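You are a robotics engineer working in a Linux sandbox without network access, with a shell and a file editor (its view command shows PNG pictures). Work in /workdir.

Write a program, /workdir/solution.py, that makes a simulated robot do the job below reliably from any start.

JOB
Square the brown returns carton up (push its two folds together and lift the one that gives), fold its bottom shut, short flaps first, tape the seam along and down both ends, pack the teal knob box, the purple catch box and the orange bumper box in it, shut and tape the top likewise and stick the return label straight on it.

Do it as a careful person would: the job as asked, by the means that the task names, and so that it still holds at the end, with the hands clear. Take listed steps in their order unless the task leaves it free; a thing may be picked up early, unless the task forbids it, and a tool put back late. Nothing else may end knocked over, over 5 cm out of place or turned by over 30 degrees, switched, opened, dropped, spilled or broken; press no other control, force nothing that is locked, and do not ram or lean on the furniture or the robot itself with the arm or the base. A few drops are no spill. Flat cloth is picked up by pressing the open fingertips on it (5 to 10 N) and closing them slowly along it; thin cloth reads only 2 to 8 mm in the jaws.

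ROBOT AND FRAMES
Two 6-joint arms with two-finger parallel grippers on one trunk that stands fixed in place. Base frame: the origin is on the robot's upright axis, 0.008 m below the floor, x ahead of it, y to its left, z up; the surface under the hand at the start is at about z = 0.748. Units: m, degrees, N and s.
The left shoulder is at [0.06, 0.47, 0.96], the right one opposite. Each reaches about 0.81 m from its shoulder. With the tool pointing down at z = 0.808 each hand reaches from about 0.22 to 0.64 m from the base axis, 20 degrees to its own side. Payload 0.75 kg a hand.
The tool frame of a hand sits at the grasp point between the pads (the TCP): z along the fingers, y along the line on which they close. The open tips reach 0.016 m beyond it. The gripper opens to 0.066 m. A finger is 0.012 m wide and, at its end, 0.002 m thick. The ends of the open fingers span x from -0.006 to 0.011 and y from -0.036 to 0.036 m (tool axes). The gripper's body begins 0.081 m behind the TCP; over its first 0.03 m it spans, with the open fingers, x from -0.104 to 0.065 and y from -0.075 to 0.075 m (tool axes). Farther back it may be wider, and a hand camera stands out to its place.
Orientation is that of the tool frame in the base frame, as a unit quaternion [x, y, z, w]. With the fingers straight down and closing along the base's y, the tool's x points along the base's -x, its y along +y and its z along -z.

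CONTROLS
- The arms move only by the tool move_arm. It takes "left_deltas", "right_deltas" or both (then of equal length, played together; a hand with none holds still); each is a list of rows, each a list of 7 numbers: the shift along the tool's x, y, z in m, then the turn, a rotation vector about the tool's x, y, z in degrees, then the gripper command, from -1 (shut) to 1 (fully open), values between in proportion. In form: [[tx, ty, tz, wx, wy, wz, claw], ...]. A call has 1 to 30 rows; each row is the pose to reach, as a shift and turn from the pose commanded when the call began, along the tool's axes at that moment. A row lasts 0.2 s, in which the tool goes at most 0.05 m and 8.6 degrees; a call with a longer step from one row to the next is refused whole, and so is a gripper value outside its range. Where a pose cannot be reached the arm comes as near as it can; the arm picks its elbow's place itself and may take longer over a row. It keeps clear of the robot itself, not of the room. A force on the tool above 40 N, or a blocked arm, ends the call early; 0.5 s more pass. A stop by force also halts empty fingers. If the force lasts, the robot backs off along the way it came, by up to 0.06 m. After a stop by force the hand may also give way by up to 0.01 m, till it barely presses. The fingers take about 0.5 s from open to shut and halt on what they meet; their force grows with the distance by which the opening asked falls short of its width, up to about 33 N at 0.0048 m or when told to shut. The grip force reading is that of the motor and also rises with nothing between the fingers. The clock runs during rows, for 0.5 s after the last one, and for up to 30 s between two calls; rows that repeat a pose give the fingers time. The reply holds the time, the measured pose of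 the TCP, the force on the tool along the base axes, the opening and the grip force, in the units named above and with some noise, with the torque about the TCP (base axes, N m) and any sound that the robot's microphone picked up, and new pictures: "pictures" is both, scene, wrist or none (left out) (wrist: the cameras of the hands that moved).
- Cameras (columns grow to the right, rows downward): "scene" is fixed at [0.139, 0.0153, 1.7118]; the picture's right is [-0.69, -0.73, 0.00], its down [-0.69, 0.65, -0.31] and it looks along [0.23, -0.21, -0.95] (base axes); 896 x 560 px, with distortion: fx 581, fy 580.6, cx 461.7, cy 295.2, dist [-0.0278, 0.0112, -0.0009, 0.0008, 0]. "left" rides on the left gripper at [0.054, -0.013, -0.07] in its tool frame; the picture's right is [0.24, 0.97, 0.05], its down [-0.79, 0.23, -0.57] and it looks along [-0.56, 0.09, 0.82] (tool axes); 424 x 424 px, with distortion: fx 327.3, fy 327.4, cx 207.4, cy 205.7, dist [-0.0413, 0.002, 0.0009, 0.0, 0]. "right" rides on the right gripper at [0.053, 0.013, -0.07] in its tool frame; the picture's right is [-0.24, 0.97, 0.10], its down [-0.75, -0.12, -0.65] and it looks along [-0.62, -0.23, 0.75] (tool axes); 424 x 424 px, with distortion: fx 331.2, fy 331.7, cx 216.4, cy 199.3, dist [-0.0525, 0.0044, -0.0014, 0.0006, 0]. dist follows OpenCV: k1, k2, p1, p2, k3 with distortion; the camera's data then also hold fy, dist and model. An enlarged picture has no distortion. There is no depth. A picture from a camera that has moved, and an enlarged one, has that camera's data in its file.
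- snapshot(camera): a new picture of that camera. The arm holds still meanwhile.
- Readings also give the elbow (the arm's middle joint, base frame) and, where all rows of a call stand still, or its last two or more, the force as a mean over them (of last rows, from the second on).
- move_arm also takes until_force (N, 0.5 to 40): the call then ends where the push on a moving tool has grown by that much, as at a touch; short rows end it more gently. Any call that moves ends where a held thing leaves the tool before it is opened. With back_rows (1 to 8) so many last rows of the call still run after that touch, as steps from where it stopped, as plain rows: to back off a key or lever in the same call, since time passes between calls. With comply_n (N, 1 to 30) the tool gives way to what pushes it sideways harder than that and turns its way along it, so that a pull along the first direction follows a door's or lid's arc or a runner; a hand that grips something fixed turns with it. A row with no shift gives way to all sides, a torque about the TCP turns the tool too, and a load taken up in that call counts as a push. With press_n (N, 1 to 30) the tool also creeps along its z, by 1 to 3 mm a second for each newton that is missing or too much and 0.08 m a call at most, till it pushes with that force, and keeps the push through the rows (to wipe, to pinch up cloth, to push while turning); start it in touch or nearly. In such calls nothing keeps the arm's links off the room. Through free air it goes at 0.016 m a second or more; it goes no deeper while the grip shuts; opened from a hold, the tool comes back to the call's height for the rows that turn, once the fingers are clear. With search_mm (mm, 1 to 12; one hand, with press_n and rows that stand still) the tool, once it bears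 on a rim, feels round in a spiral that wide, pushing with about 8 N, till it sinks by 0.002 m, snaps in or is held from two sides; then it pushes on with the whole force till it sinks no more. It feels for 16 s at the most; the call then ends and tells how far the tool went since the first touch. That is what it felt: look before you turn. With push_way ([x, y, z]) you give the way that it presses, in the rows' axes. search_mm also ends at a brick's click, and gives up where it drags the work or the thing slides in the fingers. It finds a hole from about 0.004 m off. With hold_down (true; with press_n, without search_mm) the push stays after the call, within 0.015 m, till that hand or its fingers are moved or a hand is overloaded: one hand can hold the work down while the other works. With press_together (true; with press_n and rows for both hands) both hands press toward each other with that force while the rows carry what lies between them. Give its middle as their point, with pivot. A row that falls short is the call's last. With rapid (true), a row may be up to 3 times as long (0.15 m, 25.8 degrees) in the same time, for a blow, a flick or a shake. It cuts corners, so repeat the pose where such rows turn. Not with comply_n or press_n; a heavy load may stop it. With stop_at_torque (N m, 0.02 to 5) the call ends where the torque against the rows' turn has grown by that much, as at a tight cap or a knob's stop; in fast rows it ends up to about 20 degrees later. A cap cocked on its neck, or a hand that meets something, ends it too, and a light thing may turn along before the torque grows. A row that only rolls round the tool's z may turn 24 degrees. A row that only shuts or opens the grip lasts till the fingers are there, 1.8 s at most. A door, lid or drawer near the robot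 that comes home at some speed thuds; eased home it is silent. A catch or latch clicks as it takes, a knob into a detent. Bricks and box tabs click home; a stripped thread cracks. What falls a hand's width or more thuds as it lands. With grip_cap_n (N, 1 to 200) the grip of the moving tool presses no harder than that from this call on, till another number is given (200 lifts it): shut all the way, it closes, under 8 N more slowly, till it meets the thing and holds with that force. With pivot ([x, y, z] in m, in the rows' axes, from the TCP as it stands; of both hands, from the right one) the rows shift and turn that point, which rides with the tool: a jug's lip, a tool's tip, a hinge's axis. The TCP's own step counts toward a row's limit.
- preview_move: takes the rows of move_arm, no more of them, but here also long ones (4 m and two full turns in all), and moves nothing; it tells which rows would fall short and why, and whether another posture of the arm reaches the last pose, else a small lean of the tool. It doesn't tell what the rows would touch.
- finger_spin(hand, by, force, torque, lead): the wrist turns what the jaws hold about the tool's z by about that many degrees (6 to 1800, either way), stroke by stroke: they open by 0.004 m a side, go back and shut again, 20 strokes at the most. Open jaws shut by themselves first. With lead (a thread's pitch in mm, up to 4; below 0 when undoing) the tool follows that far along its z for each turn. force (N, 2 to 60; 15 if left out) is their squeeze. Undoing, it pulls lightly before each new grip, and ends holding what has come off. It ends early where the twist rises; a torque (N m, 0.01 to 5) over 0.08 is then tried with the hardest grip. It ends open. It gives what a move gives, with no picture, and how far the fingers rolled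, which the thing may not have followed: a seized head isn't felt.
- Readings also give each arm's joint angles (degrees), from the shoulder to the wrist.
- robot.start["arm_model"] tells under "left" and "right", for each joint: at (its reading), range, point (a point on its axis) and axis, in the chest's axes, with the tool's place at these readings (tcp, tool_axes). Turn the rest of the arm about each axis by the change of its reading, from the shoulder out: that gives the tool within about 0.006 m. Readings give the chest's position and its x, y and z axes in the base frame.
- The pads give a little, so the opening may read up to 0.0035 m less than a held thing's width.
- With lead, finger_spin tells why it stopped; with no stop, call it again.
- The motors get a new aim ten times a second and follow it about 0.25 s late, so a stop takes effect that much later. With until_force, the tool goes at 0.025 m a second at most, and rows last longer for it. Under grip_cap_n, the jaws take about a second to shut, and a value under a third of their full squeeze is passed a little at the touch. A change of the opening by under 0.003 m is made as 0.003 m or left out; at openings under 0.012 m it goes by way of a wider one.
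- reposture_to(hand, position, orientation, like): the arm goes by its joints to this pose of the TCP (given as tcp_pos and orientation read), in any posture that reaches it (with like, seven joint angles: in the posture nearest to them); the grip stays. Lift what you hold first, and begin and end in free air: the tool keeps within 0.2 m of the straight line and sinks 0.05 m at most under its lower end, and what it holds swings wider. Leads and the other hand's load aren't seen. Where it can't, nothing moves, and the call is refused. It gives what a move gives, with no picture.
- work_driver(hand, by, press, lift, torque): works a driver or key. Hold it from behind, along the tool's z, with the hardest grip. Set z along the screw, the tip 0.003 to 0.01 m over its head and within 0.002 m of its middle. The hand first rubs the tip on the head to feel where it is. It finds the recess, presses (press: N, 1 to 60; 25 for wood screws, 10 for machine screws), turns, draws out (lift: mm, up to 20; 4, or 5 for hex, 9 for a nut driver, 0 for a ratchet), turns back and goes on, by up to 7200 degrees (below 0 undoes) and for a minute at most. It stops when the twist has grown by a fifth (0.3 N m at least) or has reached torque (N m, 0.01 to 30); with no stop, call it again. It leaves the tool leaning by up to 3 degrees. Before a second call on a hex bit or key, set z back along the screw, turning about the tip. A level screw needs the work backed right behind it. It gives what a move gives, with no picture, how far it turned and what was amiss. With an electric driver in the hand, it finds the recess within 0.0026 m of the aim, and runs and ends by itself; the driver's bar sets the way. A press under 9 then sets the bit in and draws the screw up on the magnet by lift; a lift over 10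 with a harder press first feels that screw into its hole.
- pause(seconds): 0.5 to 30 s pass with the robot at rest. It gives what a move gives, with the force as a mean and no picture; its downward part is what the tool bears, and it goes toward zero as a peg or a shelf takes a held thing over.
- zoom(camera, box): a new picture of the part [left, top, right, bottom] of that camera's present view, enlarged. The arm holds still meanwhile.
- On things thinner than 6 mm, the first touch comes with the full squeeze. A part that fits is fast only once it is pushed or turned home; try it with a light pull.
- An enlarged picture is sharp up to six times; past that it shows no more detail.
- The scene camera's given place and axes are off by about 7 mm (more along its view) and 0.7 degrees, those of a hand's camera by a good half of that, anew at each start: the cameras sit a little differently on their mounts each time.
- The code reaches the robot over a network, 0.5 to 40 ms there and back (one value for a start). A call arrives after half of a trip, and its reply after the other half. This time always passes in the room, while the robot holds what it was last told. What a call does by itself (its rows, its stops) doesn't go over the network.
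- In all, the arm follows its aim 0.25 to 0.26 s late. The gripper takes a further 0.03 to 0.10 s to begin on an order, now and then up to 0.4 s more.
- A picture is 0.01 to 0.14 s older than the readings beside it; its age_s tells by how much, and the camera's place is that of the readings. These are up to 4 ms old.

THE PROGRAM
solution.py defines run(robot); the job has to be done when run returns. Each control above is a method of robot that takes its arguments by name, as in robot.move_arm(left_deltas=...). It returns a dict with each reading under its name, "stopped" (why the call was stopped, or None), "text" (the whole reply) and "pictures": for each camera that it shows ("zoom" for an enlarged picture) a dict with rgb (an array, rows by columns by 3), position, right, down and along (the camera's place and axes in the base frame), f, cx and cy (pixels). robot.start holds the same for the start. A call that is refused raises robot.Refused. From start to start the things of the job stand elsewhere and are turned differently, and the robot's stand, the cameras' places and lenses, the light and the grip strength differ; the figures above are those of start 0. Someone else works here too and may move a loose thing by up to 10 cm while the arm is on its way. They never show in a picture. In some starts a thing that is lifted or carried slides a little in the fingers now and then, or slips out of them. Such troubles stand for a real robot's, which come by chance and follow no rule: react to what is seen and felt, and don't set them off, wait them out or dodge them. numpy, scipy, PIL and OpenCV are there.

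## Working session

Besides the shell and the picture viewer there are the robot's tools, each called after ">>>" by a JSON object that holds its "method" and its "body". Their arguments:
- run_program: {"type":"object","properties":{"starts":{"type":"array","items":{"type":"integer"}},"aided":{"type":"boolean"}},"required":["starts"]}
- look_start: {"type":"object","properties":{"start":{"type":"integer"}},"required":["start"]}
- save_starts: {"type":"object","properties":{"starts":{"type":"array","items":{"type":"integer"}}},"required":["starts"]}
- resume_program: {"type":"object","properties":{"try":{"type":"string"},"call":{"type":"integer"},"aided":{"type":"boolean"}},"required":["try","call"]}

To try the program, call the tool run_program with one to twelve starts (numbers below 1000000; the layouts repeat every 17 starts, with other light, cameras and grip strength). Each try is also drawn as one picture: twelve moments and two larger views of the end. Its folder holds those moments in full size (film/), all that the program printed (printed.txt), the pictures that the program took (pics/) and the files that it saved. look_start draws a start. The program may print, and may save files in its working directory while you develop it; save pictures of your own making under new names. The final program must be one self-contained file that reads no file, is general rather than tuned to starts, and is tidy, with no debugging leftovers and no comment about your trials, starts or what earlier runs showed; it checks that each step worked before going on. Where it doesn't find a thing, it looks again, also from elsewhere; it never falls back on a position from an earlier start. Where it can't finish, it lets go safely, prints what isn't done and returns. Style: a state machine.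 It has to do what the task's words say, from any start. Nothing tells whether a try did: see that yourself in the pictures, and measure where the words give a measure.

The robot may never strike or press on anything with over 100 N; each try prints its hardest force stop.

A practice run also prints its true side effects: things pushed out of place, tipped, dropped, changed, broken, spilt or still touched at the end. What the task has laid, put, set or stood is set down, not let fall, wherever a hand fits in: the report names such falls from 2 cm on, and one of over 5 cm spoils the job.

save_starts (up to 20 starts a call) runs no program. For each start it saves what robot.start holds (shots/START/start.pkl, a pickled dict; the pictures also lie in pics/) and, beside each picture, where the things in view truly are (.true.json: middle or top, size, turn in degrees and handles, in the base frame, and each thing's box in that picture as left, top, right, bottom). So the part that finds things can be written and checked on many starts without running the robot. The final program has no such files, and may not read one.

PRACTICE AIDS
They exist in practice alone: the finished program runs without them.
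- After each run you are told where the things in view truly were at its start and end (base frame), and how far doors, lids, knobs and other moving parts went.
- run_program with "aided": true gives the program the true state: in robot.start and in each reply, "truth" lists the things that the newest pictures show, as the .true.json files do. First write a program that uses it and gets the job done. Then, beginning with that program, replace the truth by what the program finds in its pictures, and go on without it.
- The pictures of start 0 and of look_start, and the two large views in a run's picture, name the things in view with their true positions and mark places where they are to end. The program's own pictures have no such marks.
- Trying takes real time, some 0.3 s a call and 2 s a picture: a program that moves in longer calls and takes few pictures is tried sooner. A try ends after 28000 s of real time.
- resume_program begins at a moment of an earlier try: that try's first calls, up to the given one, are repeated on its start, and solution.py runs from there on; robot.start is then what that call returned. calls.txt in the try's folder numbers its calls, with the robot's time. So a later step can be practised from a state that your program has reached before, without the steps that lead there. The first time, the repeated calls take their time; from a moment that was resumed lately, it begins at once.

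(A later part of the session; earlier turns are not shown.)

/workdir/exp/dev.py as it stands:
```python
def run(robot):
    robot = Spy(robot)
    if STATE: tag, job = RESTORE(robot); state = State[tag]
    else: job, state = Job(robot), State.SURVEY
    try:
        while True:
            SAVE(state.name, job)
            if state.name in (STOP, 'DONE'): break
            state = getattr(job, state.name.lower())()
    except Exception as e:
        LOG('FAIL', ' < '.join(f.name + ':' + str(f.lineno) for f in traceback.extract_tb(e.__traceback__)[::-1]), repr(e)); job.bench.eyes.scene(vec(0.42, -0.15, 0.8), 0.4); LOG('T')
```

```bash
cd /workdir && cat src/p9_tape.py
```

```text
# ---------------------------------------------------------------- taping

GUN_WEIGHT = 4.4
GUN_GRIP = vec(-0.044, -0.017, -0.014)  # where the fingertips take the handle
GUN_BALLS = np.array([(x, -0.017, 0, 0.02) for x in (-0.135, -0.1, -0.065, -0.03)]
                     + [(*(GUN_ROLL + 0.028 * heading(way)), 0.032) for way in range(0, 360, 72)]
                     + [(0.11, -0.033, 0, 0.022)] + [(*(GUN_ROLLER + z * Z), 0.015) for z in (-0.016, 0.016)])
WALL = END_FACE + ROLLER_RADIUS
TAPE_DOWN = 0.055


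class Grip:
    """How the gun sits in the right hand, in which it swings until its handle meets the camera.

    params: its slide along and across the handle, its sideways play and the fingers' pitch to it.
    """

    def __init__(self, params=vec(0, 0, 0, 51)):
        self.params = params
        self.axes = aim(0, params[3]).T @ turn(2, params[2])
        self.origin = -self.axes @ (GUN_GRIP + vec(params[0], 0, params[1]))

    @property
    def cargo(self):
        return Cargo(GUN, GUN_WEIGHT, np.c_[self.origin + GUN_BALLS[:, :3] @ self.axes.T, GUN_BALLS[:, 3]],
                     self.origin, self.origin + self.axes @ GUN_ROLLER, self.axes[:, 2])

    def roller_at(self, carton, along, up, lean, push=0, press=0):
        """The hand's waypoint with the roller's axis at a place on the carton and the gun leaning back."""
        nose = sin(lean) * carton.along - cos(lean) * Z
        axes = np.column_stack([nose, np.cross(nose, carton.across), -carton.across]) @ self.axes.T
        return Waypoint(carton.top(along, 0, up) - axes @ self.cargo.nose, axes, SHUT,
                        push * carton.along - press * Z, 1 if lean < 25 else -1)

    def path(self, carton, stations):
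        return [self.roller_at(carton, *station) for station in stations]


# The roller's stations (along, up, lean, push along, press down): up the far end and onto the
# seam; then, with the wrist bent the other way, on to the near end and down it.
UP_FAR_END = [(WALL + 0.035, -0.03, 0), (WALL + 0.02, -TAPE_DOWN, 0), (WALL, -TAPE_DOWN, 0), (WALL, -TAPE_DOWN, 0, -6),
              (WALL, -TAPE_DOWN, 0, -6), (WALL, -0.004, 3, -6), (WALL + 0.002, 0, 4)]
ONTO_SEAM = [(WALL - 0.003, 0.02, 7), (0.104, 0.018, 8), (0.1, ROLLER_RADIUS, 8, 0, 8), (0.025, ROLLER_RADIUS, 8, 0, 8)]
PAUSE_ON_SEAM = [(0.025, 0.03, 8)]
TO_NEAR_END = [(0.025, 0.03, 40), (0.03, ROLLER_RADIUS, 40), (0.03, ROLLER_RADIUS, 40, 0, 7),
               (-0.105, ROLLER_RADIUS, 52, 0, 7), (-0.112, 0.018, 56)]
DOWN_NEAR_END = [(-WALL - 0.008, 0.01, 56), (-WALL - 0.008, -0.01, 58), (-WALL, -0.01, 58, 7.5), (-WALL, -0.01, 58, 7.5),
                 (-WALL, -TAPE_DOWN - 0.005, 58, 7.5), (-WALL - 0.02, -TAPE_DOWN, 56), (-WALL - 0.015, 0.02, 48),
                 (-WALL, 0.06, 35)]
FIRST_HALF, SECOND_HALF = UP_FAR_END + ONTO_SEAM + PAUSE_ON_SEAM, TO_NEAR_END + DOWN_NEAR_END


def flap_hold_path(carton, pitch):
    """The open left fingertips come down on both long flaps and press them shut."""
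    axes = aim(carton.yaw - 12, pitch)
    return [Waypoint(carton.top(-0.07, 0, up), axes, claw, -press * Z) for up, claw, press in
            ((0.1, OPEN, 0), (0.045, OPEN, 0), (0.025, 0.6, 5), (0.004, 0.5, 13))]


def side_hold_path(carton, pitch):
    """The left fingertips press on the carton's top beside the seam."""
    down = Waypoint(carton.top(-0.01, 0.058, 0.006), aim(carton.yaw - 50, pitch), -0.3, -11 * Z)
    return [moved(down, 0.06 * Z + 0.02 * carton.across), moved(down, 0.01 * Z), down]


def best_left_hold(mover, carton, make, pitches):
    return easiest((make(carton, pitch) for pitch in pitches), lambda path: mover.ease(LEFT, path, (FLAT, CARTON)))


def work_spot(bench, posture):
    """The carton in its next posture, at the place where setting it down and taping it are easiest."""
    mover, grip = bench.mover, Grip()

    def rate(carton):
        eases = [bench.room([carton.footprint], (GUN, LABEL, GUIDE)) / 0.02, (carton.params[0] - bench.edge - 0.085) / 0.04,
                 max(bench.room([carton.footprint], BOXES) / 0.01, 0.5),
                 best_left_hold(mover, carton, flap_hold_path, (45, 38, 30))[1],
                 best_left_hold(mover, carton, side_hold_path, (30, 22))[1]]
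        mover.arms[RIGHT].cargo = grip.cargo
        eases += [mover.ease(RIGHT, grip.path(carton, strip), (CARTON, *BOXES)) for strip in (FIRST_HALF, SECOND_HALF)]
        mover.arms[RIGHT].cargo = EMPTY
        SPOT(carton.params[:3], np.round(eases, 1).tolist())
        return min(eases) + 0.1 * np.mean(np.minimum(eases, 1))

    spots = [(SHOULDER[RIGHT] + reach * heading(way), way - 80)
             for reach in np.arange(0.395, 0.55, 0.015) for way in range(30, 56, 3)]
    goals = [Carton(posture, vec(*spot[:2], yaw, bench.table, 90, 0, 0, 0, 0)) for spot, yaw in spots]
    ratings = {goal: rate(goal) for goal in goals}
    best_hold = best_pinch if posture == BOTTOM_UP else best_clamp
    return easiest(sorted(goals, key=ratings.get, reverse=True)[:14],
                   lambda goal: min(ratings[goal], best_hold(mover, bench.things[CARTON], goal, BOXES)[1]))[0]


def gun_path(mover, params):
    """From above the gun's handle down to the grip on it."""
    origin, axes = pose_of(params)
    grips = [Waypoint(origin + axes @ GUN_GRIP + GUN_HALF_THICKNESS * Z, aim(params[2], pitch), 0.5) for pitch in (55, 62, 70)]
    return easiest(([moved(grip, 0.1 * Z), moved(grip, 0.04 * Z), grip] for grip in grips),
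                   lambda path: mover.ease(RIGHT, path, (GUN, TABLE, CARTON)))[0]


def check_gun_held(mover):
    if not holding(mover, RIGHT, 2 * GUN_HANDLE.half[1]):
        raise Setback("the tape gun is not in the fingers")


def take_gun(bench):
    mover = bench.mover
    mover.go(0.07, 2, **bench.approach(GUN, lambda: {RIGHT: gun_path(mover, bench.things[GUN].params)}))
    mover.grip(RIGHT, SHUT, 4, grip_cap_n=200)
    check_gun_held(mover)
    mover.arms[RIGHT].cargo = Grip().cargo
    del mover.obstacles[GUN]
    mover.shift(0.08, right=0.06 * Z)
    check_gun_held(mover)


def return_gun(bench):
    mover = bench.mover
    cargo, mover.arms[RIGHT].cargo = mover.arms[RIGHT].cargo, EMPTY
    path = gun_path(mover, bench.things[GUN].params)
    mover.arms[RIGHT].cargo = cargo
    lowering = [moved(path[-1], up * Z)._replace(claw=SHUT) for up in (0.06, 0.01, 0)]
    mover.travel(right=lowering)
    mover.go(0.07, 2, right=lowering)
    mover.arms[RIGHT].cargo = EMPTY
    mover.grip(RIGHT, path[-1].claw)
    mover.go(right=path[::-1])
    bench.note(GUN)
    bench.look(GUN, [RIGHT])


def sighted_grip(bench, grip):
    """How the gun now sits in the hand, as the scene camera and the left hand's camera show it."""
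    place, axes = bench.mover.true_pose(RIGHT)
    views = [bench.eyes.scene(place + axes @ (grip.origin + grip.axes @ GUN_ROLL), 0.16), *map(bench.eyes.wrist, HANDS)]
    DUMP("grip", views, pose=(place, axes), others=bench.others(GUN))

    def model(params):
        return assemble([GUN_SHAPE], place + axes @ Grip(params).origin, axes @ Grip(params).axes)

    fitter = Fitter(model, views, bench.others(GUN))
    variants = [grip.params + (slide, 0, play, pitch) for slide in (-0.008, 0, 0.008)
                for play in (-4, 0, 4) for pitch in range(-24, 13, 3)]
    fit = fitter.refine(fitter.search(variants)[0], vec(0.006, 0.002, 3, 4))
    LOG("grip", fit, fitter.support(fit))
    return Grip(fit) if fitter.support(fit) > 0.2 else grip


def roll(bench, grip, stations, speed=0.04):
    """Runs the roller through its stations; returns how often the tape was heard coming off."""
    bench.mover.sounds.clear()
    bench.mover.go(speed, 2, right=grip.path(bench.things[CARTON], stations))
    TRACE(bench.mover, bench, True, bench.things[CARTON].top())
    check_gun_held(bench.mover)
    return bench.mover.sounds.count("rip")


def tape_seam(bench):
    mover, grip = bench.mover, Grip()
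    mover.travel(hold=3, right=grip.path(bench.things[CARTON], FIRST_HALF))
    grip = sighted_grip(bench, grip)
    hold = bench.approach(CARTON, lambda: {LEFT: best_left_hold(mover, bench.things[CARTON], flap_hold_path, (45, 38))[0]})[LEFT]
    mover.go(0.05, 2, left=hold)
    bench.note(CARTON, bench.things[CARTON].with_flaps(LONG_FLAPS, 90))
    carton = bench.look(CARTON, [])
    LOG("far", roll(bench, grip, UP_FAR_END), "onto", roll(bench, grip, ONTO_SEAM))
    side = best_left_hold(mover, carton, side_hold_path, (30, 22))[0]
    mover.go(0.08, left=[moved(hold[-1], 0.04 * Z), *side])
    roll(bench, grip, PAUSE_ON_SEAM)
    mover.change_wrist(RIGHT, grip.path(carton, SECOND_HALF))
    LOG("wrist", mover.arms[RIGHT].q)
    LOG("to near", roll(bench, grip, TO_NEAR_END), "near", roll(bench, grip, DOWN_NEAR_END))
    mover.go(0.08, left=side[::-1])
    bench.look(CARTON, [LEFT])
```

```bash
cd /workdir && cat src/p2_motion.py
```

```text
# ---------------------------------------------------------------- motion

ROW_TIME = 0.2
JOINT_STEP = vec(5, 4.5, 6, 10, 8, 10)  # degrees per row through free air
SAFE_GAP = 0.03
MOST_LAG = 0.045  # a hand that trails its command by much more counts as blocked
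NOUGHT = np.zeros(3)
OPEN, SHUT = 1.0, -1.0

# Where a hand's fingertips are to be, how it is turned, its claw, the force that it exerts and,
# where that matters, the sign of its wrist's bend.
Waypoint = namedtuple("Waypoint", "place axes claw force bend", defaults=[NOUGHT, 0])

# What a hand holds: its name and weight and, in the hand's axes, its covering balls, its centre
# of mass, the point with which it presses and a direction that must not come to point downward.
Cargo = namedtuple("Cargo", "name weight balls centre nose upside", defaults=[NOUGHT] * 3)
EMPTY = Cargo(None, 0, NO_BALLS)


def moved(waypoint, by):
    """The waypoint shifted and relieved of its force."""
    return Waypoint(waypoint.place + by, waypoint.axes, waypoint.claw)


def line(start, end, count):
    """Evenly spaced waypoints after `start` and up to `end`."""
    shares = np.arange(1, count + 1)[:, None] / count
    turns = start.axes @ to_matrix(shares * to_vector(start.axes.T @ end.axes))
    return [Waypoint(start.place + share * (end.place - start.place), axes, end.claw,
                     start.force + share * (end.force - start.force)) for share, axes in zip(shares, turns)]


def rows_needed(start, end, speed):
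    return math.ceil(max(np.linalg.norm(end.place - start.place) / (speed * ROW_TIME),
                         np.linalg.norm(end.force - start.force) / 2, angle_between(start.axes, end.axes) / 6, 1))


def rows_apart(q, other_q):
    return np.linalg.norm((q - other_q) / JOINT_STEP, axis=-1)


def joint_line(start, end):
    return np.linspace(start, end, int(2 * rows_apart(start, end)) + 2)


def claw_for(opening):
    return min(opening / 0.033 - 1, OPEN)


class Arm:
    """One arm: its calibration, what it was last told and what it holds."""

    def __init__(self, hand):
        self.hand = hand
        self.offset = np.zeros(6)  # true joint angles less the read ones
        self.mount = np.zeros(6)  # shift and turn of its camera from the stated place
        self.sense = np.zeros(6)  # the way each joint last moved
        self.claw, self.force = OPEN, NOUGHT
        self.cargo = EMPTY
        self.q = None  # true joint angles that it is meant to have
        self.sent = None  # TCP pose that the robot holds as its command

    @property
    def pose(self):
        return forward(self.hand, self.q)

    @property
    def waypoint(self):
        return Waypoint(*self.pose, self.claw, self.force)

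    def margin(self, q):
        """Degrees left to the nearest joint limit."""
        read = q - self.offset
        return np.minimum(read - JOINT_LOW, JOINT_HIGH - read).min(-1)

    def follow(self, q, path):
        """The joint angles at each of some closely spaced waypoints, going on from q."""
        return [q := nearest(inverse(self.hand, waypoint.place, waypoint.axes), q) for waypoint in path]

    def postures(self, path):
        """The joint angles at each waypoint, with the wrist bent the way that suits the whole path."""
        q = [inverse(self.hand, path[0].place, path[0].axes)]
        for start, end in zip(path, path[1:]):
            q += self.follow(q[-1], [end])
            if abs(q[-1][3] - q[-2][3]) > 30 or q[-1][4] * q[-2][4] < 0:
                q[-1] = self.follow(q[-2], line(start, end, rows_needed(start, end, 0.07)))[-1]
        q = np.array(q)
        other = other_wrist(q[0]) + (q - q[0]) * (1, 1, 1, 1, -1, 1)
        if path[0].bend:
            return q if path[0].bend > 0 else other
        return max(q, other, key=lambda way: min(self.margin(way).min(), 30) - abs(way[0] - self.q).sum() / 60)

    def balls(self, q=None, claw=None):
        return arm_balls(self.hand, self.q if q is None else q,
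                         self.claw if claw is None else claw, self.cargo.balls)

    def strained(self):
        """The joint angles to aim at, so that the soft joints bear the cargo and exert the force."""
        place, axes = self.pose
        return (self.q + deflection(self.hand, self.q, place + axes @ self.cargo.centre, self.cargo.weight * Z)
                + deflection(self.hand, self.q, place + axes @ self.cargo.nose, self.force))

    def rows(self, steps):
        """Rows for move_arm that bring the arm truly to each (q, claw, force) in turn."""
        origin, origin_axes = self.sent
        rows = []
        for step in steps:
            before = self.strained()
            self.q, self.claw, self.force = step
            self.sense = np.clip(self.sense + (self.strained() - before) / 0.3, -1, 1)
            place, axes = forward(self.hand, self.strained() + friction_lead(self.q, self.sense) - self.offset)
            self.sent = place - TIPS_PAST_TCP * axes[:, 2], axes
            shift = (self.sent[0] - origin) @ origin_axes
            rows.append([float(v) for v in (*shift, *to_vector(origin_axes.T @ axes), self.claw)])
        return rows


class Mover:
    """Moves both arms, along straight lines or on planned paths round the known obstacles."""

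    def __init__(self, robot):
        self.robot = robot
        self.reading = robot.start
        self.arms = {hand: Arm(hand) for hand in HANDS}
        self.obstacles = {"shoulder plate": [SHOULDER_PLATE]}
        self.sounds = []

    def read_pose(self, hand):
        axes = Rotation.from_quat(self.reading[hand + "_orientation"]).as_matrix()
        return vec(*self.reading[hand + "_tcp_pos"]), axes

    def read_joints(self, hand):
        place, axes = self.read_pose(hand)
        return nearest(inverse(hand, place + TIPS_PAST_TCP * axes[:, 2], axes),
                       MIRROR[hand] * np.delete(self.reading[hand + "_joint angles"], 2))

    def true_joints(self, hand):
        return self.read_joints(hand) + self.arms[hand].offset

    def true_pose(self, hand):
        return forward(hand, self.true_joints(hand))

    def error(self, hand):
        return self.true_pose(hand)[0] - self.arms[hand].pose[0]

    def closing_in(self):
        """How much nearer to each other the hands are than their waypoints."""
        return (self.error(LEFT) - self.error(RIGHT)) @ unit(self.arms[RIGHT].pose[0] - self.arms[LEFT].pose[0])

    def opening(self, hand):
        return self.reading[hand + "_gripper_width"]

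    def adopt(self, hand):
        """Takes the measured pose as the commanded one, as the robot does after a stop."""
        arm = self.arms[hand]
        arm.sent, arm.q = self.read_pose(hand), self.true_joints(hand)
        arm.sense, arm.force = np.zeros(6), NOUGHT

    def anchor(self, hand):
        """Commands the present pose outright, so that later rows have a known origin."""
        self.adopt(hand)
        self.reading = self.robot.reposture_to(
            hand=hand, position=list(self.reading[hand + "_tcp_pos"]),
            orientation=list(self.reading[hand + "_orientation"]),
            like=list(self.reading[hand + "_joint angles"]))

    def play(self, steps, hold=1, **options):
        """Plays a list of (q, claw, force) for each hand named, one row apiece."""
        length = max(map(len, steps.values())) + hold
        steps = {hand: s + s[-1:] * (length - len(s)) for hand, s in steps.items()}
        for first in range(0, length, 30):
            rows = {hand + "_deltas": self.arms[hand].rows(s[first:first + 30])
                    for hand, s in steps.items()}
            self.reading = self.robot.move_arm(**rows, **options)
            self.sounds += str(self.reading.get("heard") or "").replace(",", " ").split()
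            if self.reading["stopped"]:
                for hand in steps:
                    self.adopt(hand)
                raise Setback(f"the move was stopped: {self.reading['stopped']}")
            if any("out of reach" in key for key in self.reading):
                for hand in steps:
                    self.anchor(hand)
                raise Setback("a move fell short")
        for hand in steps:
            self.arms[hand].q = nearest(self.arms[hand].q, self.true_joints(hand))

    def go(self, speed=0.12, hold=1, **paths):
        """Takes each hand named along straight lines through its waypoints, in step."""
        lines = {hand: [self.arms[hand].waypoint] for hand in paths}
        for ends in zip(*paths.values()):
            count = max(rows_needed(lines[hand][-1], end, speed) for hand, end in zip(paths, ends))
            for hand, end in zip(paths, ends):
                lines[hand] += line(lines[hand][-1], end, count)
        joints = {hand: np.array(self.arms[hand].follow(self.arms[hand].q, lines[hand])) for hand in paths}
        splits = np.ceil(np.max([abs(np.diff(q, axis=0)).max(1) for q in joints.values()], axis=0) / 10 + 1e-6)
        steps = {}
        for hand, q in joints.items():
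            margins = self.arms[hand].margin(q)
            if margins.min() < min(margins[0] - 0.5, 0):
                LOG("reach", hand, q[margins.argmin()], margins.argmin(), len(q))
                raise Setback(f"a move is beyond the {hand} arm's reach")
            steps[hand] = [(part, waypoint.claw, waypoint.force)
                           for start, end, waypoint, split in zip(q, q[1:], lines[hand][1:], splits)
                           for part in np.linspace(start, end, int(split) + 1)[1:]]
        self.play(steps, hold)

    def shift(self, speed=0.12, hold=1, **shifts):
        self.go(speed, hold, **{hand: [moved(self.arms[hand].waypoint, by)] for hand, by in shifts.items()})

    def change_wrist(self, hand, path):
        """Goes to the start of a path through the straight wrist, the cargo's nose taking the shortest way."""
        arm = self.arms[hand]

        def nose(q):
            place, axes = forward(hand, q)
            return place + axes @ arm.cargo.nose

        route = joint_line(arm.q, arm.postures(path)[0])
        for q, target in zip(route, np.linspace(nose(route[0]), nose(route[-1]), len(route))):
            q[:3] = least_squares(lambda upper: nose(np.r_[upper, q[3:]]) - target, q[:3]).x
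        self.play({hand: [(q, arm.claw, NOUGHT) for q in route]})

    def grip(self, hand, claw, hold=3, **options):
        self.play({hand: [(self.arms[hand].q, claw, self.arms[hand].force)]}, hold, **options)

    def wait(self, seconds):
        self.reading = self.robot.pause(seconds=seconds)

    def clearance(self, hand, q, claw=None, ignore=(), other_q=None):
        """Least gap to the obstacles, and to the other arm unless "arm" is to be ignored."""
        centres, radii = self.arms[hand].balls(q, claw)
        gaps = [(distance_to(slab, centres) - radii).min(-1)
                for name, slabs in self.obstacles.items() if name not in ignore for slab in slabs]
        column = Slab(SHOULDER[hand] - 0.06 * Z, np.eye(3), vec(0.06, 0.06, 0.1))
        gaps.append((distance_to(column, centres) - radii)[..., :-12].min(-1))
        if "arm" not in ignore:
            others, other_radii = self.arms[LEFT if hand == RIGHT else RIGHT].balls(other_q)
            apart = np.linalg.norm(centres[..., None, :] - others[..., None, :, :], axis=-1)
            gaps.append((apart - radii[:, None] - other_radii).min((-1, -2)))
        return np.min(gaps, axis=0)

    def ease(self, hand, path, ignore=()):
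        """How easily a hand passes through waypoints: 1 with ample room, below 0 not at all."""
        q = self.arms[hand].postures(path)
        gaps = self.clearance(hand, q, max(waypoint.claw for waypoint in path), ("arm", *ignore))
        return min((self.arms[hand].margin(q).min() - 1) / 8, (q[:, 2].min() - 48) / 12,
                   0.45 + abs(q[:, 4]).min() / 50, gaps.min() / 0.015, 1)

    def plan(self, hand, goal, claw, other_q):
        """Joint angles, row by row, of a free route: random trees grown from both ends, then pulled taut."""
        arm = self.arms[hand]
        ends = np.array([arm.q, goal])
        end_gaps = self.clearance(hand, ends, claw, other_q=other_q) - 0.004
        random = np.random.default_rng(0)

        def reached(start, end):
            way = joint_line(start, end)
            wanted = np.minimum((end_gaps + 0.004 * rows_apart(way[:, None], ends)).min(1), SAFE_GAP)
            free = self.clearance(hand, way, claw, other_q=other_q) > wanted
            free &= (forward(hand, way)[1] @ arm.cargo.upside)[:, 2] > -0.2
            return end if free.all() else way[max(free.argmin() - 2, 0)]

        def grown(tree, target):
            route = min(tree, key=lambda route: rows_apart(route[-1], target))
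            tree.append(route + [reached(route[-1], target)])
            return tree[-1][-1]

        trees, target = ([[arm.q]], [[goal]]), goal
        for attempt in range(1, 500):
            meeting = grown(trees[1 - attempt % 2], target)
            if grown(trees[attempt % 2], meeting) is meeting:
                break
            spread = min(1 + attempt / 8, 7)
            target = arm.q + np.clip(random.uniform(-0.3, 1.3), 0, 1) * (goal - arm.q)
            target += random.normal(size=6) * random.uniform(0, spread) * JOINT_STEP
            target[1] -= random.uniform(0, 8 * spread)
            target = target.clip(JOINT_LOW + 8, JOINT_HIGH - 8)
        else:
            raise Setback(f"there is no free path for the {hand} arm")
        corners = trees[0][-1] + trees[1][-1][-2::-1]
        route = np.vstack([joint_line(a, b) for a, b in zip(corners, corners[1:])])
        for _ in range(60 * (attempt > 1)):
            first, last = np.sort(random.integers(-4, len(route) + 4, 2)).clip(0, len(route) - 1)
            if (reached(route[first], route[last]) == route[last]).all():
                route = np.vstack([route[:first], joint_line(route[first], route[last]), route[last + 1:]])
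        return self.paced(hand, route)

    @staticmethod
    def paced(hand, q):
        """Spreads rows over a path in joint space, easing in and out."""
        places, axes = forward(hand, q)
        effort = np.max([np.linalg.norm(np.diff(places, axis=0), axis=1) / 0.036,
                         [angle_between(a, b) / 6.5 for a, b in zip(axes, axes[1:])],
                         abs(np.diff(q, axis=0) / JOINT_STEP).max(1)], axis=0)
        done = np.r_[0, np.cumsum(effort + 1e-9)]
        pace = np.r_[0.4, np.ones(math.ceil(done[-1]) - 1), 0.5, 0.2]
        marks = np.cumsum(pace) / pace.sum() * done[-1]
        return np.column_stack([np.interp(marks, done, joint) for joint in q.T])

    def travel(self, hold=1, **paths):
        """Takes each hand named to the start of its path on a free route; both at once where that is safe."""
        routes = {}
        for hand, path in paths.items():
            arm = self.arms[hand]
            goal = arm.postures(path)[0]
            if arm.margin(goal) < 0:
                LOG("reach", hand, goal)
                raise Setback(f"a place is beyond the {hand} arm's reach")
            other_q = next(iter(routes.values()))[-1] if routes else None
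            routes[hand] = self.plan(hand, goal, max(path[0].claw, arm.claw), other_q)
        steps = {hand: [(q, paths[hand][0].claw, NOUGHT) for q in route] for hand, route in routes.items()}
        if len(routes) == 2:
            rows = np.arange(max(map(len, routes.values())))
            left, right = (routes[hand].take(rows, axis=0, mode="clip") for hand in HANDS)
            gaps = self.clearance(LEFT, left, ignore=self.obstacles, other_q=right)
            if gaps.min() < min(SAFE_GAP, gaps[0], gaps[-1]):
                first = next(iter(paths))
                self.play({first: steps.pop(first)}, 0)
        self.play(steps, hold)
```

```bash
cd /workdir && cat src/p9c_job.py src/harness.py; cat build.sh; sed -n 1,60p src/p5_things.py
```

```text
# ---------------------------------------------------------------- the job

class State(enum.Enum):
    SURVEY = "finding the things"
    MAKE_ROOM = "making room to work"
    OPEN_UP = "opening the carton"
    SQUARE = "squaring the carton up"
    STAND_UP = "standing the carton bottom up"
    FOLD_SHORT = "folding the short flaps"
    FOLD_LONG = "folding the long flaps"
    TAKE_GUN = "taking the tape gun"
    TAPE = "taping the seam"
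    RETURN_GUN = "putting the tape gun back"
    TURN_OVER = "turning the carton over"
    PACK = "packing the boxes"
    TAKE_LABEL = "taking the label"
    STICK_LABEL = "sticking the label on"
    WITHDRAW = "drawing the hands back"
    DONE = "done"


class Job:
    """The state machine. Each state has a method of its name that returns the next state."""

    def __init__(self, robot):
        self.mover = Mover(robot)
        self.bench = Bench(self.mover)
        self.packed = []

    @property
    def carton(self):
        return self.bench.things[CARTON]

    def set_up(self, posture):
        goal = work_spot(self.bench, posture)
        LOG("spot", goal.params[:4])
        clear_boxes(self.bench, [goal.footprint])
        (stand_on_end if posture == BOTTOM_UP else carry)(self.bench, goal)

    def survey(self):
        for hand in HANDS:
            self.mover.anchor(hand)
        self.bench.survey()
        LOG("edge", self.bench.edge)
        return State.MAKE_ROOM

    def make_room(self):
        bench = self.bench
        goal = place_to_open(bench)
        LOG("drag", (goal - bench.things[FLAT].params)[:2])
        clear_boxes(bench, [placed(slab, *pose_of(goal)) for slab in (SHEET, LEFT_OF_SHEET)])
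        if np.linalg.norm(goal - bench.things[FLAT].params) > 0.01:
            drag_flat(bench, goal)
        return State.OPEN_UP

    def open_up(self):
        pop_open(self.bench)
        return State.SQUARE

    def square(self):
        overfold(self.bench)
        if abs(self.carton.corner - 90) > 8:
            raise Setback("the carton is not square")
        return State.STAND_UP

    def stand_up(self):
        self.set_up(BOTTOM_UP)
        return State.FOLD_SHORT

    def fold_short(self):
        for side in SHORT_FLAPS:
            fold_flap(self.bench, side)
            crease_flap(self.bench, side)
        self.bench.look(CARTON, flaps=SHORT_FLAPS)
        return State.FOLD_LONG

    def fold_long(self):
        for side in LONG_FLAPS:
            fold_flap(self.bench, side)
        self.bench.look(CARTON, flaps=LONG_FLAPS)
        return State.TAKE_GUN

    def take_gun(self):
        take_gun(self.bench)
        return State.TAPE

    def tape(self):
        tape_seam(self.bench)
        return State.RETURN_GUN

    def return_gun(self):
        return_gun(self.bench)
        return State.TURN_OVER if self.carton.posture == BOTTOM_UP else State.TAKE_LABEL

    def turn_over(self):
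        self.set_up(UPRIGHT)
        return State.PACK

    def pack(self):
        name = BOXES[len(self.packed)]
        pack_box(self.bench, self.bench.things[name])
        self.packed.append(name)
        return State.PACK if len(self.packed) < len(BOXES) else State.FOLD_SHORT

    def take_label(self):
        take_label(self.bench)
        return State.STICK_LABEL

    def stick_label(self):
        stick_label(self.bench)
        return State.WITHDRAW

    def withdraw(self):
        self.bench.park()
        return State.DONE




# ======== DEV HARNESS
import pickle, time, json, traceback, base64, zlib, io
np.set_printoptions(precision=3, suppress=True, linewidth=220)
_log = open('log.txt', 'w'); _T = {'t': 0, 'n': 0, 'truth': {}, 'views': 0, 'w0': time.time()}
def LOG(*a):
    _log.write(f"[{_T['n']} {_T['t']:.0f}] " + ' '.join(f'{x:.3g}' if isinstance(x, (float, np.floating)) else '(' + ' '.join(f'{v:.3f}' if abs(v) < 2 and v else f'{v:.0f}' for v in x.ravel()) + ')' if isinstance(x, np.ndarray) else str(x) for x in a) + (TELL(a) if a[0] in ('carton', 'find', 'T') else '') + '\n'); _log.flush()
def TELL(a):
    T = _T['truth']; o = []
    if a[0] == 'find':
        t = T.get({FLAT: 'c', GUN: 'red tape gun'}.get(a[1], a[1]))
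        return f" | {t['centre']} {t['yaw']}" if t else ''
    for k, t in T.items():
        if 'now' in t and k[:2] == 'c ' and abs(t['now']) > 1.5 and 'back wall' not in k and 'right wall' not in k: o.append(''.join(w[0] for w in k.split()[1:3]).upper() + f"={t['now']:.0f}")
        elif k == 'c': o.append(f"{t['centre']} y{t['yaw']} t{t['tilt']}")
    return ' | ' + ' '.join(sorted(o)) if o else ''
def TRACE(mover, bench, shot=False, at=None):
    e = [((mover.true_pose(h)[0] - mover.arms[h].pose[0]) * 1000).round() + 0.0 for h in HANDS]
    if shot: bench.eyes.scene((mover.true_pose(LEFT)[0] + mover.true_pose(RIGHT)[0]) / 2 if at is None else at, 0.25)
    LOG('T' if shot else 't', *[str(x.astype(int).tolist()).replace(' ','') for x in e])
class Spy:
    def __init__(s, r):
        s._r = r; s.Refused = r.Refused; s.start = r.start; s.note(r.start)
    def note(s, r):
        _T['t'] = r.get('time_s', _T['t'])
        if r.get('truth'): _T['truth'] = {**_T['truth'], **{t['name'].replace('brown returns carton', 'c').strip(): t for t in r['truth']}}
        if 'left_tcp_pos' in r:
            with open('readings.txt', 'a') as f: f.write(json.dumps([_T['n']] + [r.get(h + k) for h in HANDS for k in ('_tcp_pos', '_force', '_gripper_width')], default=list) + '\n')
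        ex = {k: v for k, v in r.items() if not k.startswith(('left_', 'right_', 'chest')) and 'allow' not in k and 'taken' not in k and 'times;' not in k and k not in ('text', 'pictures', 'truth', 'time_s', 'arm_model', 'stops so far') and v is not None}
        if ex: LOG('  !!', ex)
        return r
    def __getattr__(s, name):
        def call(**k):
            _T['n'] += 1
            if name in ('move_arm', 'pause'): _T['truth'] = {}
            return s.note(getattr(s._r, name)(**k))
        return call
def DUMP(tag, views, **extra):
    out = []
    for v in views:
        d = dict(v.__dict__); d['fields'] = {}; d['rgb'] = cv2.imencode('.png', v.rgb)[1]; out.append(d)
    if 'others' in extra: extra['others'] = [tuple(s) for s in extra['others']]
    pickle.dump((out, extra), open(f"look_{_T['n']:03d}_{tag}.pkl", 'wb'))
_view = Eyes.view
def _view2(s, *a):
    v = _view(s, *a); v.truth = _T['truth']; return v
Eyes.view = _view2
class _P(pickle.Pickler):
    def persistent_id(s, o):
        if isinstance(o, Spy): return ('robot',)
        if o is EMPTY: return ('g', 'EMPTY')
        if isinstance(o, type) and globals().get(o.__name__) is o: return ('g', o.__name__)
        if isinstance(o, Thing): return ('thing', o.name, o.params)
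        if isinstance(o, np.ndarray) and o.dtype == np.uint8: return ('img', o.shape)
class _U(pickle.Unpickler):
    def persistent_load(s, k):
        if k[0] == 'robot': return s.robot
        if k[0] == 'g': return globals()[k[1]]
        if k[0] == 'img': return np.zeros(k[1], np.uint8)
        t = things_of_the_job()[k[1]]; t.params = k[2]; return t
def SAVE(tag, obj):
    with open(f"state_{_T['n']:03d}.pkl", 'wb') as f: _P(f).dump((_T['n'], tag, obj))
    LOG('==== STATE', tag)
def RESTORE(robot):
    u = _U(io.BytesIO(zlib.decompress(base64.b64decode(STATE)))); u.robot = robot; _T['n'], tag, obj = u.load(); return tag, obj
def SPOT(*a): pass
_play = Mover.play
def _play2(s, steps, *a, **k):
    _play(s, steps, *a, **k)
    if 'left_moment' in s.reading:
        with open('kp.txt', 'a') as f:
            for h in steps:
                p, ax = s.arms[h].sent; qr = s.read_joints(h)
                f.write(json.dumps([h, nearest(inverse(h, p + TIPS_PAST_TCP * ax[:, 2], ax), qr), qr, s.reading[h + '_force'], s.reading[h + '_moment'], _T['n']], default=list) + '\n')
Mover.play = _play2
#!/bin/bash
# build.sh STOPSTATE [state.pkl] [extra.py] -> solution.py (dev)
cd /workdir; cat src/p?_*.py src/p9?_*.py src/harness.py > solution.py
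python3 -c "
import sys,zlib,base64
print('STATE =', repr(base64.b64encode(zlib.compress(open(sys.argv[1],'rb').read()))) if len(sys.argv)>1 and sys.argv[1]!='-' else None)" $2 >> solution.py
echo "STOP = '$1'" >> solution.py
cat exp/dev.py $3 >> solution.py; python3 -m py_compile solution.py
# ---------------------------------------------------------------- the things of the job
# A thing's parameters begin with x, y, yaw and the height of what it rests on.

BOARD = 0.0035
HALF_LENGTH, HALF_WIDTH, HALF_HEIGHT = 0.11, 0.075, 0.0507  # of the carton, between its creases
FLAP = 0.075
FOLD_HEIGHT = 0.0087  # of the flat carton's upper crease

LABEL_HALF, LABEL_HEIGHT = vec(0.057, 0.038, 0.0002), 0.075
FEEDER = Slab(vec(0.0295, 0, 0.0372), np.eye(3), vec(0.0545, 0.06, 0.0372))  # from under the label's middle
LEAFLET = Slab(turn(1, -62) @ vec(0.1485, 0, -0.001), turn(1, -62), vec(0.1485, 0.21, 0.001))  # from its foot

# The tape gun's frame: x runs to its nose and z along its roller.
GUN_HALF_THICKNESS = 0.029
GUN_HANDLE = Slab(vec(-0.093, -0.017, 0), np.eye(3), vec(0.06, 0.011, 0.015))
GUN_ROLL, GUN_ROLLER = vec(0.036, 0.009, 0), vec(0.141, -0.051, 0)
ROLL_RADIUS, ROLLER_RADIUS = 0.054, 0.012


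def pose_of(params):
    return params[[0, 1, 3]], turn(2, params[2])


def flat_shape():
    """The flat carton, from the middle of its lower long wall."""
    left, slit, right = -HALF_LENGTH, 2 * HALF_WIDTH - HALF_LENGTH, 2 * HALF_WIDTH + HALF_LENGTH
    low, high, edge = 2 * BOARD, FOLD_HEIGHT + BOARD, HALF_HEIGHT + FLAP
    lines = [((left, -HALF_HEIGHT, low), (left, HALF_HEIGHT, low), 10), ((right, -edge, high), (right, edge, high), 22)]
    for side in (-1, 1):
        lines += [((slit, side * edge, high), (right, side * edge, high), 18),
                  ((left, side * edge, BOARD), (slit, side * edge, BOARD), 10),
                  ((left, side * HALF_HEIGHT, BOARD), (left, side * edge, BOARD), 6),
                  ((slit, side * HALF_HEIGHT, high), (slit, side * edge, high), 10),
                  ((slit - BOARD, side * HALF_HEIGHT, high), (slit - BOARD, side * edge, high), 10)]
    body = Slab(vec(HALF_WIDTH, 0, 0), np.eye(3), vec(HALF_WIDTH + HALF_LENGTH, edge, BOARD))
    return assemble([line_outline(vec(*a), vec(*b), n) for a, b, n in lines] + [solid(body)])


def feeder_shape():
    label = Slab(LABEL_HEIGHT * Z, np.eye(3), LABEL_HALF)
    return assemble([sheet_outline(label, (20, 14)), slab_outline(FEEDER, (8, 8, 5))])


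def gun_shape():
    parts = [slab_outline(GUN_HANDLE, (16, 3, 4))]
    for side in (-Z, Z):
        parts += [ring_outline(GUN_ROLL + 0.024 * side, ROLL_RADIUS, 36),
                  ring_outline(GUN_ROLL + 0.0255 * side, 0.038, 28),
                  ring_outline(GUN_ROLLER + 0.026 * side, ROLLER_RADIUS, 16)]
    for centre, radius, half in ((GUN_ROLL, ROLL_RADIUS, 0.024), (GUN_ROLLER, ROLLER_RADIUS, 0.026)):
        parts += [solid(Slab(centre, turn(2, angle), vec(0.96 * radius, 0.255 * radius, half)))
                  for angle in range(0, 180, 30)]
    return assemble(parts)


GUN_SHAPE = gun_shape()


def rigid(shape):
    return lambda params: assemble([shape], *pose_of(params))
```

```bash
cd /workdir && cat src/p6_bench.py; cat exp/dev.py; cat off.py; ls runs/070_start0; W=260 ./L 'TAKE_GUN' | tail -40
```

```text
# ---------------------------------------------------------------- the opened carton

CARTON, TABLE = "carton", "table"
LYING, BOTTOM_UP, UPRIGHT = 90, 0, 180  # its postures, by its roll about its length
FAR_END, LEFT_SIDE, NEAR_END, RIGHT_SIDE = SIDES = range(4)  # a quarter turn apart
SHORT_FLAPS, LONG_FLAPS = [FAR_END, NEAR_END], [LEFT_SIDE, RIGHT_SIDE]
END_FACE = HALF_LENGTH + BOARD


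class Carton:
    """The opened carton: x, y, yaw, table height, corner angle and its four upper flaps' angles.

    While it lies on a long wall, x and y are those of that wall's middle.
    """

    def __init__(self, posture, params):
        self.posture, self.params = posture, params
        self.yaw, self.corner, self.flaps = params[2], params[4], params[5:]
        self.along, self.across = heading(self.yaw), heading(self.yaw + 90)
        self.centre, self.axes = pose_of(params)
        if posture == LYING:
            self.axes = self.axes @ turn(0, 90)
            self.centre += BOARD * Z + HALF_WIDTH * self.axes @ heading(self.corner)
        else:
            self.centre += (HALF_HEIGHT + BOARD / 2 + FLAP * (posture == BOTTOM_UP)) * Z

    def with_flaps(self, sides, angle):
        return Carton(self.posture, np.r_[self.params[:5], np.where(np.isin(SIDES, sides), angle, self.flaps)])

    def roll_to(self, other):
        return wrap(other.posture - self.posture)

    def top(self, along=0.0, across=0.0, up=0.0):
        """A point, from the middle of the upper face as it is when shut."""
        return self.centre + self.axes @ vec(along, across, up + HALF_HEIGHT + BOARD / 2)

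    @property
    def footprint(self):
        """The space that it takes up when standing, with some to spare."""
        return Slab(self.centre, self.axes, vec(END_FACE + 0.02, HALF_WIDTH + 0.02, 0.2))

    def hinge(self, side):
        """The middle of an upper flap's crease, and axes whose x points out of the carton."""
        if side in LONG_FLAPS:
            middle, axes, height = HALF_WIDTH * heading(self.corner + 90 * side - 90), turn(2, 90 * side), HALF_HEIGHT
        else:
            middle, axes = HALF_LENGTH * heading(90 * side), turn(2, self.corner + 90 * side - 90)
            height = HALF_HEIGHT - BOARD
        return self.centre + self.axes @ (middle + axes @ vec(BOARD / 2, 0, height)), self.axes @ axes

    def outline(self):
        parts = []
        for side in SIDES:
            hinge, axes = self.hinge(side)
            short = side in SHORT_FLAPS
            length, height, count = (HALF_WIDTH, HALF_HEIGHT - BOARD, 5) if short else (HALF_LENGTH, HALF_HEIGHT, 7)
            flap, bent = vec(BOARD / 2, length - BOARD * short, FLAP / 2), axes @ turn(1, -self.flaps[side])
            wall = Slab(hinge - height * axes[:, 2], axes, vec(BOARD / 2, length, height))
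            parts += [slab_outline(wall, (0, count * (self.posture == UPRIGHT), 4)),
                      slab_outline(Slab(hinge + FLAP / 2 * bent[:, 2], bent, flap), (0, count, 3))]
            if self.posture != UPRIGHT:
                parts.append(slab_outline(Slab(hinge - (2 * height + FLAP / 2) * axes[:, 2], axes, flap), (0, count, 3)))
        return assemble(parts)

    @property
    def slabs(self):
        return self.outline.slabs

    def sighted(self, views, others, flaps=(), corners=()):
        """The carton as the views show it, or None; the flaps named may be at any angle."""
        fitter = Fitter(lambda params: Carton(self.posture, params).outline, views, others)
        leeway = vec(0.01, 0.01, 4, 0, 3, *[3 * (self.posture != LYING)] * 4)

        def swept(params, index, values):
            return fitter.search([np.r_[params[:index], value, params[index + 1:]] for value in values], blur=0.002)[0]

        def settled(params):
            for side in flaps:
                params = swept(params, 5 + side, range(-12, 115, 3))
            return fitter.refine(params, leeway)

        starts = [np.r_[self.params[:4], corner, self.flaps] for corner in corners or [self.corner]]
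        near = settled(fitter.locate(starts, leeway, 0.03, (-5, 0, 5), 0.005, 2))
        far = fitter.locate([near], leeway, 0.14, range(-36, 37, 4), 0.008, 2)
        if fitter.support(far) > 1.15 * fitter.support(near):
            near = settled(far)
        LOG("carton", near, fitter.support(near), fitter.support(far))
        return Carton(self.posture, near) if fitter.support(near) > 0.15 else None


# ---------------------------------------------------------------- the bench

SURVEY_JOINTS = {
    LEFT: [(-60, 15, 107, 77, 42, 29), (-53, 12, 93, 13, 60, -63), (-40, 9, 110, -44, 31, -23),
           (-14, -10, 139, -84, 29, -105), (-31, 29, 60, -59, 60, -119), (-17, 28, 62, -53, 76, -13),
           (-10, 2, 114, -37, 82, -2)],
    RIGHT: [(22, -23, 142, -52, 29, -72), (51, 25, 97, -82, 75, -54), (41, 18, 89, -9, 61, 67),
            (14, 14, 78, 45, 61, 120), (35, 24, 72, 16, 67, 33), (5, 20, 81, 59, 87, -2),
            (10, -30, 150, 78, 39, -5)]}


def block(low, high):
    return Slab((vec(*low) + high) / 2, np.eye(3), (vec(*high) - low) / 2)


def easiest(choices, rate):
    """The first choice that rates as easy, else the best one; with its rating."""
    best = None, -np.inf
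    for choice in choices:
        best = max(best, (choice, rate(choice)), key=lambda pair: pair[1])
        if best[1] >= 0.6:
            break
    return best


def bearing(hand, point):
    """The azimuth of a point from a hand's shoulder."""
    return azimuth_of(point - SHOULDER[hand])


class Bench:
    """What is known of the table and the things on it, and the looking that keeps it true."""

    def __init__(self, mover):
        self.mover, self.eyes = mover, Eyes(mover)
        self.things = things_of_the_job()
        self.table = self.edge = self.own_area = None
        self.survey_views = []
        mover.obstacles["unknown"] = [block((0.1, -1, 0), (1.3, 1, 0.86)), block((0.6, -1, 0), (1.3, 1, 1))]

    def others(self, name):
        return [slab for other in self.things if other != name for slab in self.mover.obstacles.get(other, [])]

    def room(self, slabs, names):
        """The least gap between some slabs and the things named."""
        points = np.vstack([self.things[name].outline.points for name in names])
        return min(distance_to(slab, points).min() for slab in slabs)

    def note(self, name, thing=None):
        """Records where a thing now is."""
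        self.things[name] = thing or self.things[name]
        self.mover.obstacles[name] = self.things[name].slabs

    def survey(self):
        """Looks at the table from all round, calibrates the arms and cameras and finds the things."""
        views = self.survey_views
        aside = 8 * sin(5 * len(views)) * vec(1, 0, 0, 0, 0, 1)
        for pair in zip(*SURVEY_JOINTS.values()):
            self.mover.travel(hold=2, **{h: [Waypoint(*forward(h, aside + q), OPEN)] for h, q in zip(HANDS, pair)})
            views += [self.eyes.wrist(hand) for hand in HANDS]
        self.park()
        views += [self.eyes.scene(vec(0.47, y, 0.75), 0.29) for y in (0.22, -0.1, -0.42)]
        self.table = table_height(self.eyes.calibrate(views))
        DUMP("survey", views)
        for name, thing in self.things.items():
            thing.params = None
            if not thing.find(views, self.table, self.others(name)):
                raise Setback(f"the {name} was not found")
            self.note(name)
        foot, facing = self.things[GUIDE].pose
        self.edge = min(table_edge(views, self.table, self.others(GUN)), foot[0] - 0.33)
        corners = np.vstack([thing.outline.points[:, :2] for thing in self.things.values()])
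        self.own_area = cv2.convexHull(np.vstack([corners, corners * (0, 1) + (self.edge, 0)]).astype(np.float32))
        border = max(self.things[name].params[1] for name in BOXES) + 0.06
        self.mover.obstacles[TABLE] = [block((0.15, -1, 0), (1.3, 1, self.table))]
        self.mover.obstacles["unknown"] = [
            placed(Slab(LEAFLET.centre - 0.05 * LEAFLET.axes[:, 2], LEAFLET.axes, vec(0.15, 0.25, 0.05)), foot, facing),
            block((0.15, border, 0), (1.3, 1, self.table + 0.03)),
            block(self.things[LABEL].pose[0] + (-0.03, 0.08, 0), (1.3, 1, self.table + 0.08)),
            block(foot + (-0.05, 0.55, 0), (1.3, 1, self.table + 0.27)),
            block((foot[0] + 0.2, -1, 0), (1.3, 1, self.table + 0.3))]
        views.clear()

    def park(self, hands=HANDS):
        """Folds arms back to where they hide least of the table from the scene camera."""
        spots = level_grid((0.28, -0.6), (0.76, 0.36), 0.75, 0.05)
        goals = {}
        for hand in hands:
            arm = self.mover.arms[hand]
            choices = [vec(waist * MIRROR[hand][0], -35, 125, 0, 80, 0) for waist in range(0, -121, -20)]
            q = min(choices, key=lambda q: behind_balls(self.eyes.overview.place, spots, *arm.balls(q)).sum())
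            goals[hand] = [Waypoint(*forward(hand, q), arm.claw)]
        self.mover.travel(**goals)

    def watch(self, target, hands=HANDS, aside=0):
        """Draws hands back to where their cameras show a place and they hardly hide it."""
        around = target + level_grid((-0.12, -0.12), (0.13, 0.13), 0, 0.04)
        goals = {}
        for hand in hands:
            arm = self.mover.arms[hand]

            def cost(waypoint):
                q = inverse(hand, waypoint.place, waypoint.axes)
                hidden = behind_balls(self.eyes.overview.place, around, *arm.balls(q)).mean()
                return 2 * hidden + abs((q - arm.q) / JOINT_STEP).max() / 60 - self.mover.ease(hand, [waypoint])

            choices = []
            for swing, pitch, distance in itertools.product((-35, -15, 5, 25), (36, 48, 60), (0.3, 0.4, 0.5)):
                azimuth = bearing(hand, target) - MIRROR[hand][0] * (swing + aside)
                axes = aim(azimuth, pitch + 34)
                choices.append(Waypoint(target - distance * aim(azimuth, pitch)[:, 2] - axes @ CAMERA_PLACE, axes, OPEN))
            goals[hand] = [min(choices, key=cost)]
        self.mover.travel(hold=2, **goals)

    def look(self, name, hands=HANDS, step_back=False, **loose):
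        """Sees where a thing now is; where the present views fail, from other places."""
        thing = self.things[name]
        middle = thing.top() if name == CARTON else np.mean([slab.centre for slab in thing.slabs], axis=0)
        free = [hand for hand in HANDS if self.mover.arms[hand].cargo is EMPTY]
        for attempt in range(step_back, 4):
            if attempt > step_back:
                hands = free
            if attempt and hands:
                self.watch(middle, hands, 20 * (attempt == 3))
            views = [self.eyes.scene(middle, 0.3 if name in (FLAT, CARTON, GUN) else 0.2)]
            views += [self.eyes.wrist(hand) for hand in hands]
            DUMP(name.split()[0], views, thing=thing.params, posture=getattr(thing, "posture", None), others=self.others(name), loose=loose)
            if name == CARTON:
                found = thing.sighted(views, self.others(name), **loose)
            else:
                found = thing.find(views, self.table, self.others(name)) and thing
            if found:
                self.note(name, found)
                return found
        raise Setback(f"the {name} was not found")

    def approach(self, name, plan):
        """Brings the hands to the start of a plan, made anew as long as the thing is seen to have moved.

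        `plan` gives a list of waypoints for each hand; the last such plan is returned.
        """
        paths = plan()
        for _ in range(4):
            self.mover.travel(hold=2, **paths)
            self.look(name, [hand for hand in paths if self.mover.arms[hand].cargo is EMPTY])
            paths = plan()
            here = {hand: self.mover.arms[hand].waypoint for hand in paths}
            if all(np.linalg.norm(path[0].place - here[hand].place) < 0.02
                   and angle_between(path[0].axes, here[hand].axes) < 12 for hand, path in paths.items()):
                return paths
        raise Setback(f"the {name} does not stay in one place")


def run(robot):
    robot = Spy(robot)
    if STATE: tag, job = RESTORE(robot); state = State[tag]
    else: job, state = Job(robot), State.SURVEY
    try:
        while True:
            SAVE(state.name, job)
            if state.name in (STOP, 'DONE'): break
            state = getattr(job, state.name.lower())()
    except Exception as e:
        LOG('FAIL', ' < '.join(f.name + ':' + str(f.lineno) for f in traceback.extract_tb(e.__traceback__)[::-1]), repr(e)); job.bench.eyes.scene(vec(0.42, -0.15, 0.8), 0.4); LOG('T')
import glob,pickle,types,os,sys,time
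for _f in sorted(glob.glob('/workdir/src/p[0-9]*.py')): exec(compile(open(_f).read(),_f,'exec'))
np.set_printoptions(precision=3,suppress=True,linewidth=200)
def LOG(*a): pass
def load(path):
    D,extra=pickle.load(open(path,'rb')); V=[]
    for d in D:
        v=View.__new__(View); v.__dict__.update(d); v.rgb=cv2.imdecode(d['rgb'],1); v.fields={}; V.append(v)
    T={}
    for v in V: T.update(v.truth)
    return V,T,extra
def fake(V):
    m=Mover(types.SimpleNamespace(start=None))
    for a in m.arms.values(): a.q=np.zeros(6)
    e=Eyes.__new__(Eyes); e.mover=m; e.mount=np.zeros(6); e.overview=V[-1]; return m,e
def true_table(T):
    o=[T[k]['centre'][2]-d for k,d in(('c',.00175),('c back wall',.0108),('return label',.0751)) if k in T]+[T[k]['foot_top_z'][0] for k in T if 'box' in k]
    return np.mean(o)
def draw(v,outs,size=450,pad=20,others=()):
    P=np.vstack([trace(v,o,others)[1] for o in outs]+[np.zeros((0,2))])
    if len(P)<3: return np.zeros((size,size,3),np.uint8)
    c=(P.min(0)+P.max(0))/2; k=size/(np.ptp(P,axis=0).max()+2*pad); M=np.array([[k,0,size/2-k*c[0]],[0,k,size/2-k*c[1]]]); im=cv2.warpAffine(v.rgb[...,::-1],M,(size,size),flags=cv2.INTER_CUBIC)
    for p in P: cv2.circle(im,tuple(np.round((M@[*p,1])*4).astype(int)),5,(255,60,0),-1,cv2.LINE_AA,2)
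    return im
def sheet(ims,cols,name='/workdir/v/a.jpg'):
    ims=ims+[ims[0]*0]*(-len(ims)%cols); cv2.imwrite(name,np.vstack([np.hstack(ims[i:i+cols]) for i in range(0,len(ims),cols)]))
def best_views(V,o,n): return sorted(V,key=lambda v:-v.sees(o.points).mean()**2*pixels_per_metre(v,o))[:n]
def SPOT(*a): pass
calls.txt
film
film.png
kp.txt
log.txt
look_139_tape.pkl
look_147_grip.pkl
look_150_carton.pkl
look_152_carton.pkl
look_171_carton.pkl
look_178_tape.pkl
look_182_carton.pkl
pics
printed.txt
readings.txt
solution.py
state_136.pkl
state_142.pkl
state_171.pkl
state_178.pkl
## runs/070_start0
[136 250] ==== STATE TAKE_GUN
[139 255] find tape gun (0.533 -0.561 21 0.749 1.000) 0.471 | [0.535, -0.559, 0.777] 21.0
[142 261] ==== STATE TAPE
[147 268] grip (0.010 -0.002 5 52) 0.338
[150 272] carton (0.336 -0.176 -37 0.749 90 91 48 92 48) 0.296 0.294 | BB=47 BT=2 FB=46 LB=91 LW=90 RB=90 [0.294, -0.239, 0.874] y-36.0 t90
[152 277] carton (0.340 -0.175 -37 0.749 90 91 89 92 90) 0.422 0.416 | BB=90 FB=90 LB=91 LW=90 RB=90 [0.295, -0.236, 0.874] y-37.0 t90
[153 283]   !! {'heard': 'rip'}
[154 283] T [-4,2,0] [5,-3,2] | BB=90 FB=90 LB=91 LW=90 RB=90 [0.295, -0.236, 0.874] y-37.0 t90
[155 288]   !! {'heard': 'rip, rip'}
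[156 288] T [-12,-1,0] [19,-22,-12] | BB=90 FB=90 FT=5 LB=91 LW=90 RB=91 [0.288, -0.24, 0.877] y-37.0 t90
[156 288] far 1 onto 2
[160 297] T [18,11,-2] [1,1,1] | BB=90 FB=90 LB=90 LW=92 RB=90 [0.286, -0.173, 0.874] y-7.0 t90
[162 307] wrist (73 -17 115 125 -47 29)
[163 314]   !! {'heard': 'snap, rip'}
[165 315] T [18,11,-2] [0,-1,3] | BB=90 FB=90 LB=90 RB=90 [0.286, -0.173, 0.874] y-7.0 t90
[166 322]   !! {'heard': 'rip, rip, rip'}
[167 326]   !! {'heard': 'rip'}
[168 326] T [18,11,-2] [-2,0,1] | BB=90 FB=90 LB=90 RB=90 [0.286, -0.173, 0.874] y-7.0 t90
[168 326] to near 1 near 4
[171 329] carton (0.319 -0.179 -19 0.749 93 91 88 94 91) 0.185 0.19 | BB=90 FB=90 LB=90 LW=92 RB=90 [0.286, -0.174, 0.874] y-7.0 t90
[171 329] ==== STATE RETURN_GUN
[172 337]   !! {'heard': 'snap'}
[178 344] find tape gun (0.547 -0.563 18 0.749 1.000) 0.475 | [0.549, -0.561, 0.777] 18.0
[178 344] ==== STATE TURN_OVER
[178 344] spot (0.387 -0.176 -38 0.749)
[182 351] carton (0.293 -0.098 -7 0.749 93 91 90 94 93) 0.27 0.31 | BB=90 FB=90 LB=90 LW=92 RB=90 [0.286, -0.174, 0.874] y-7.0 t90
[182 351] reach left (-101 33 76 -129 -69 173)
[182 351] FAIL travel:511 < approach:1311 < carry:1561 < set_up:2016 < turn_over:2074 < run:2182 Setback("a place is beyond the left arm's reach")
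[183 351] T | BB=90 FB=90 LB=90 LW=92 RB=90 [0.286, -0.174, 0.874] y-7.0 t90
```

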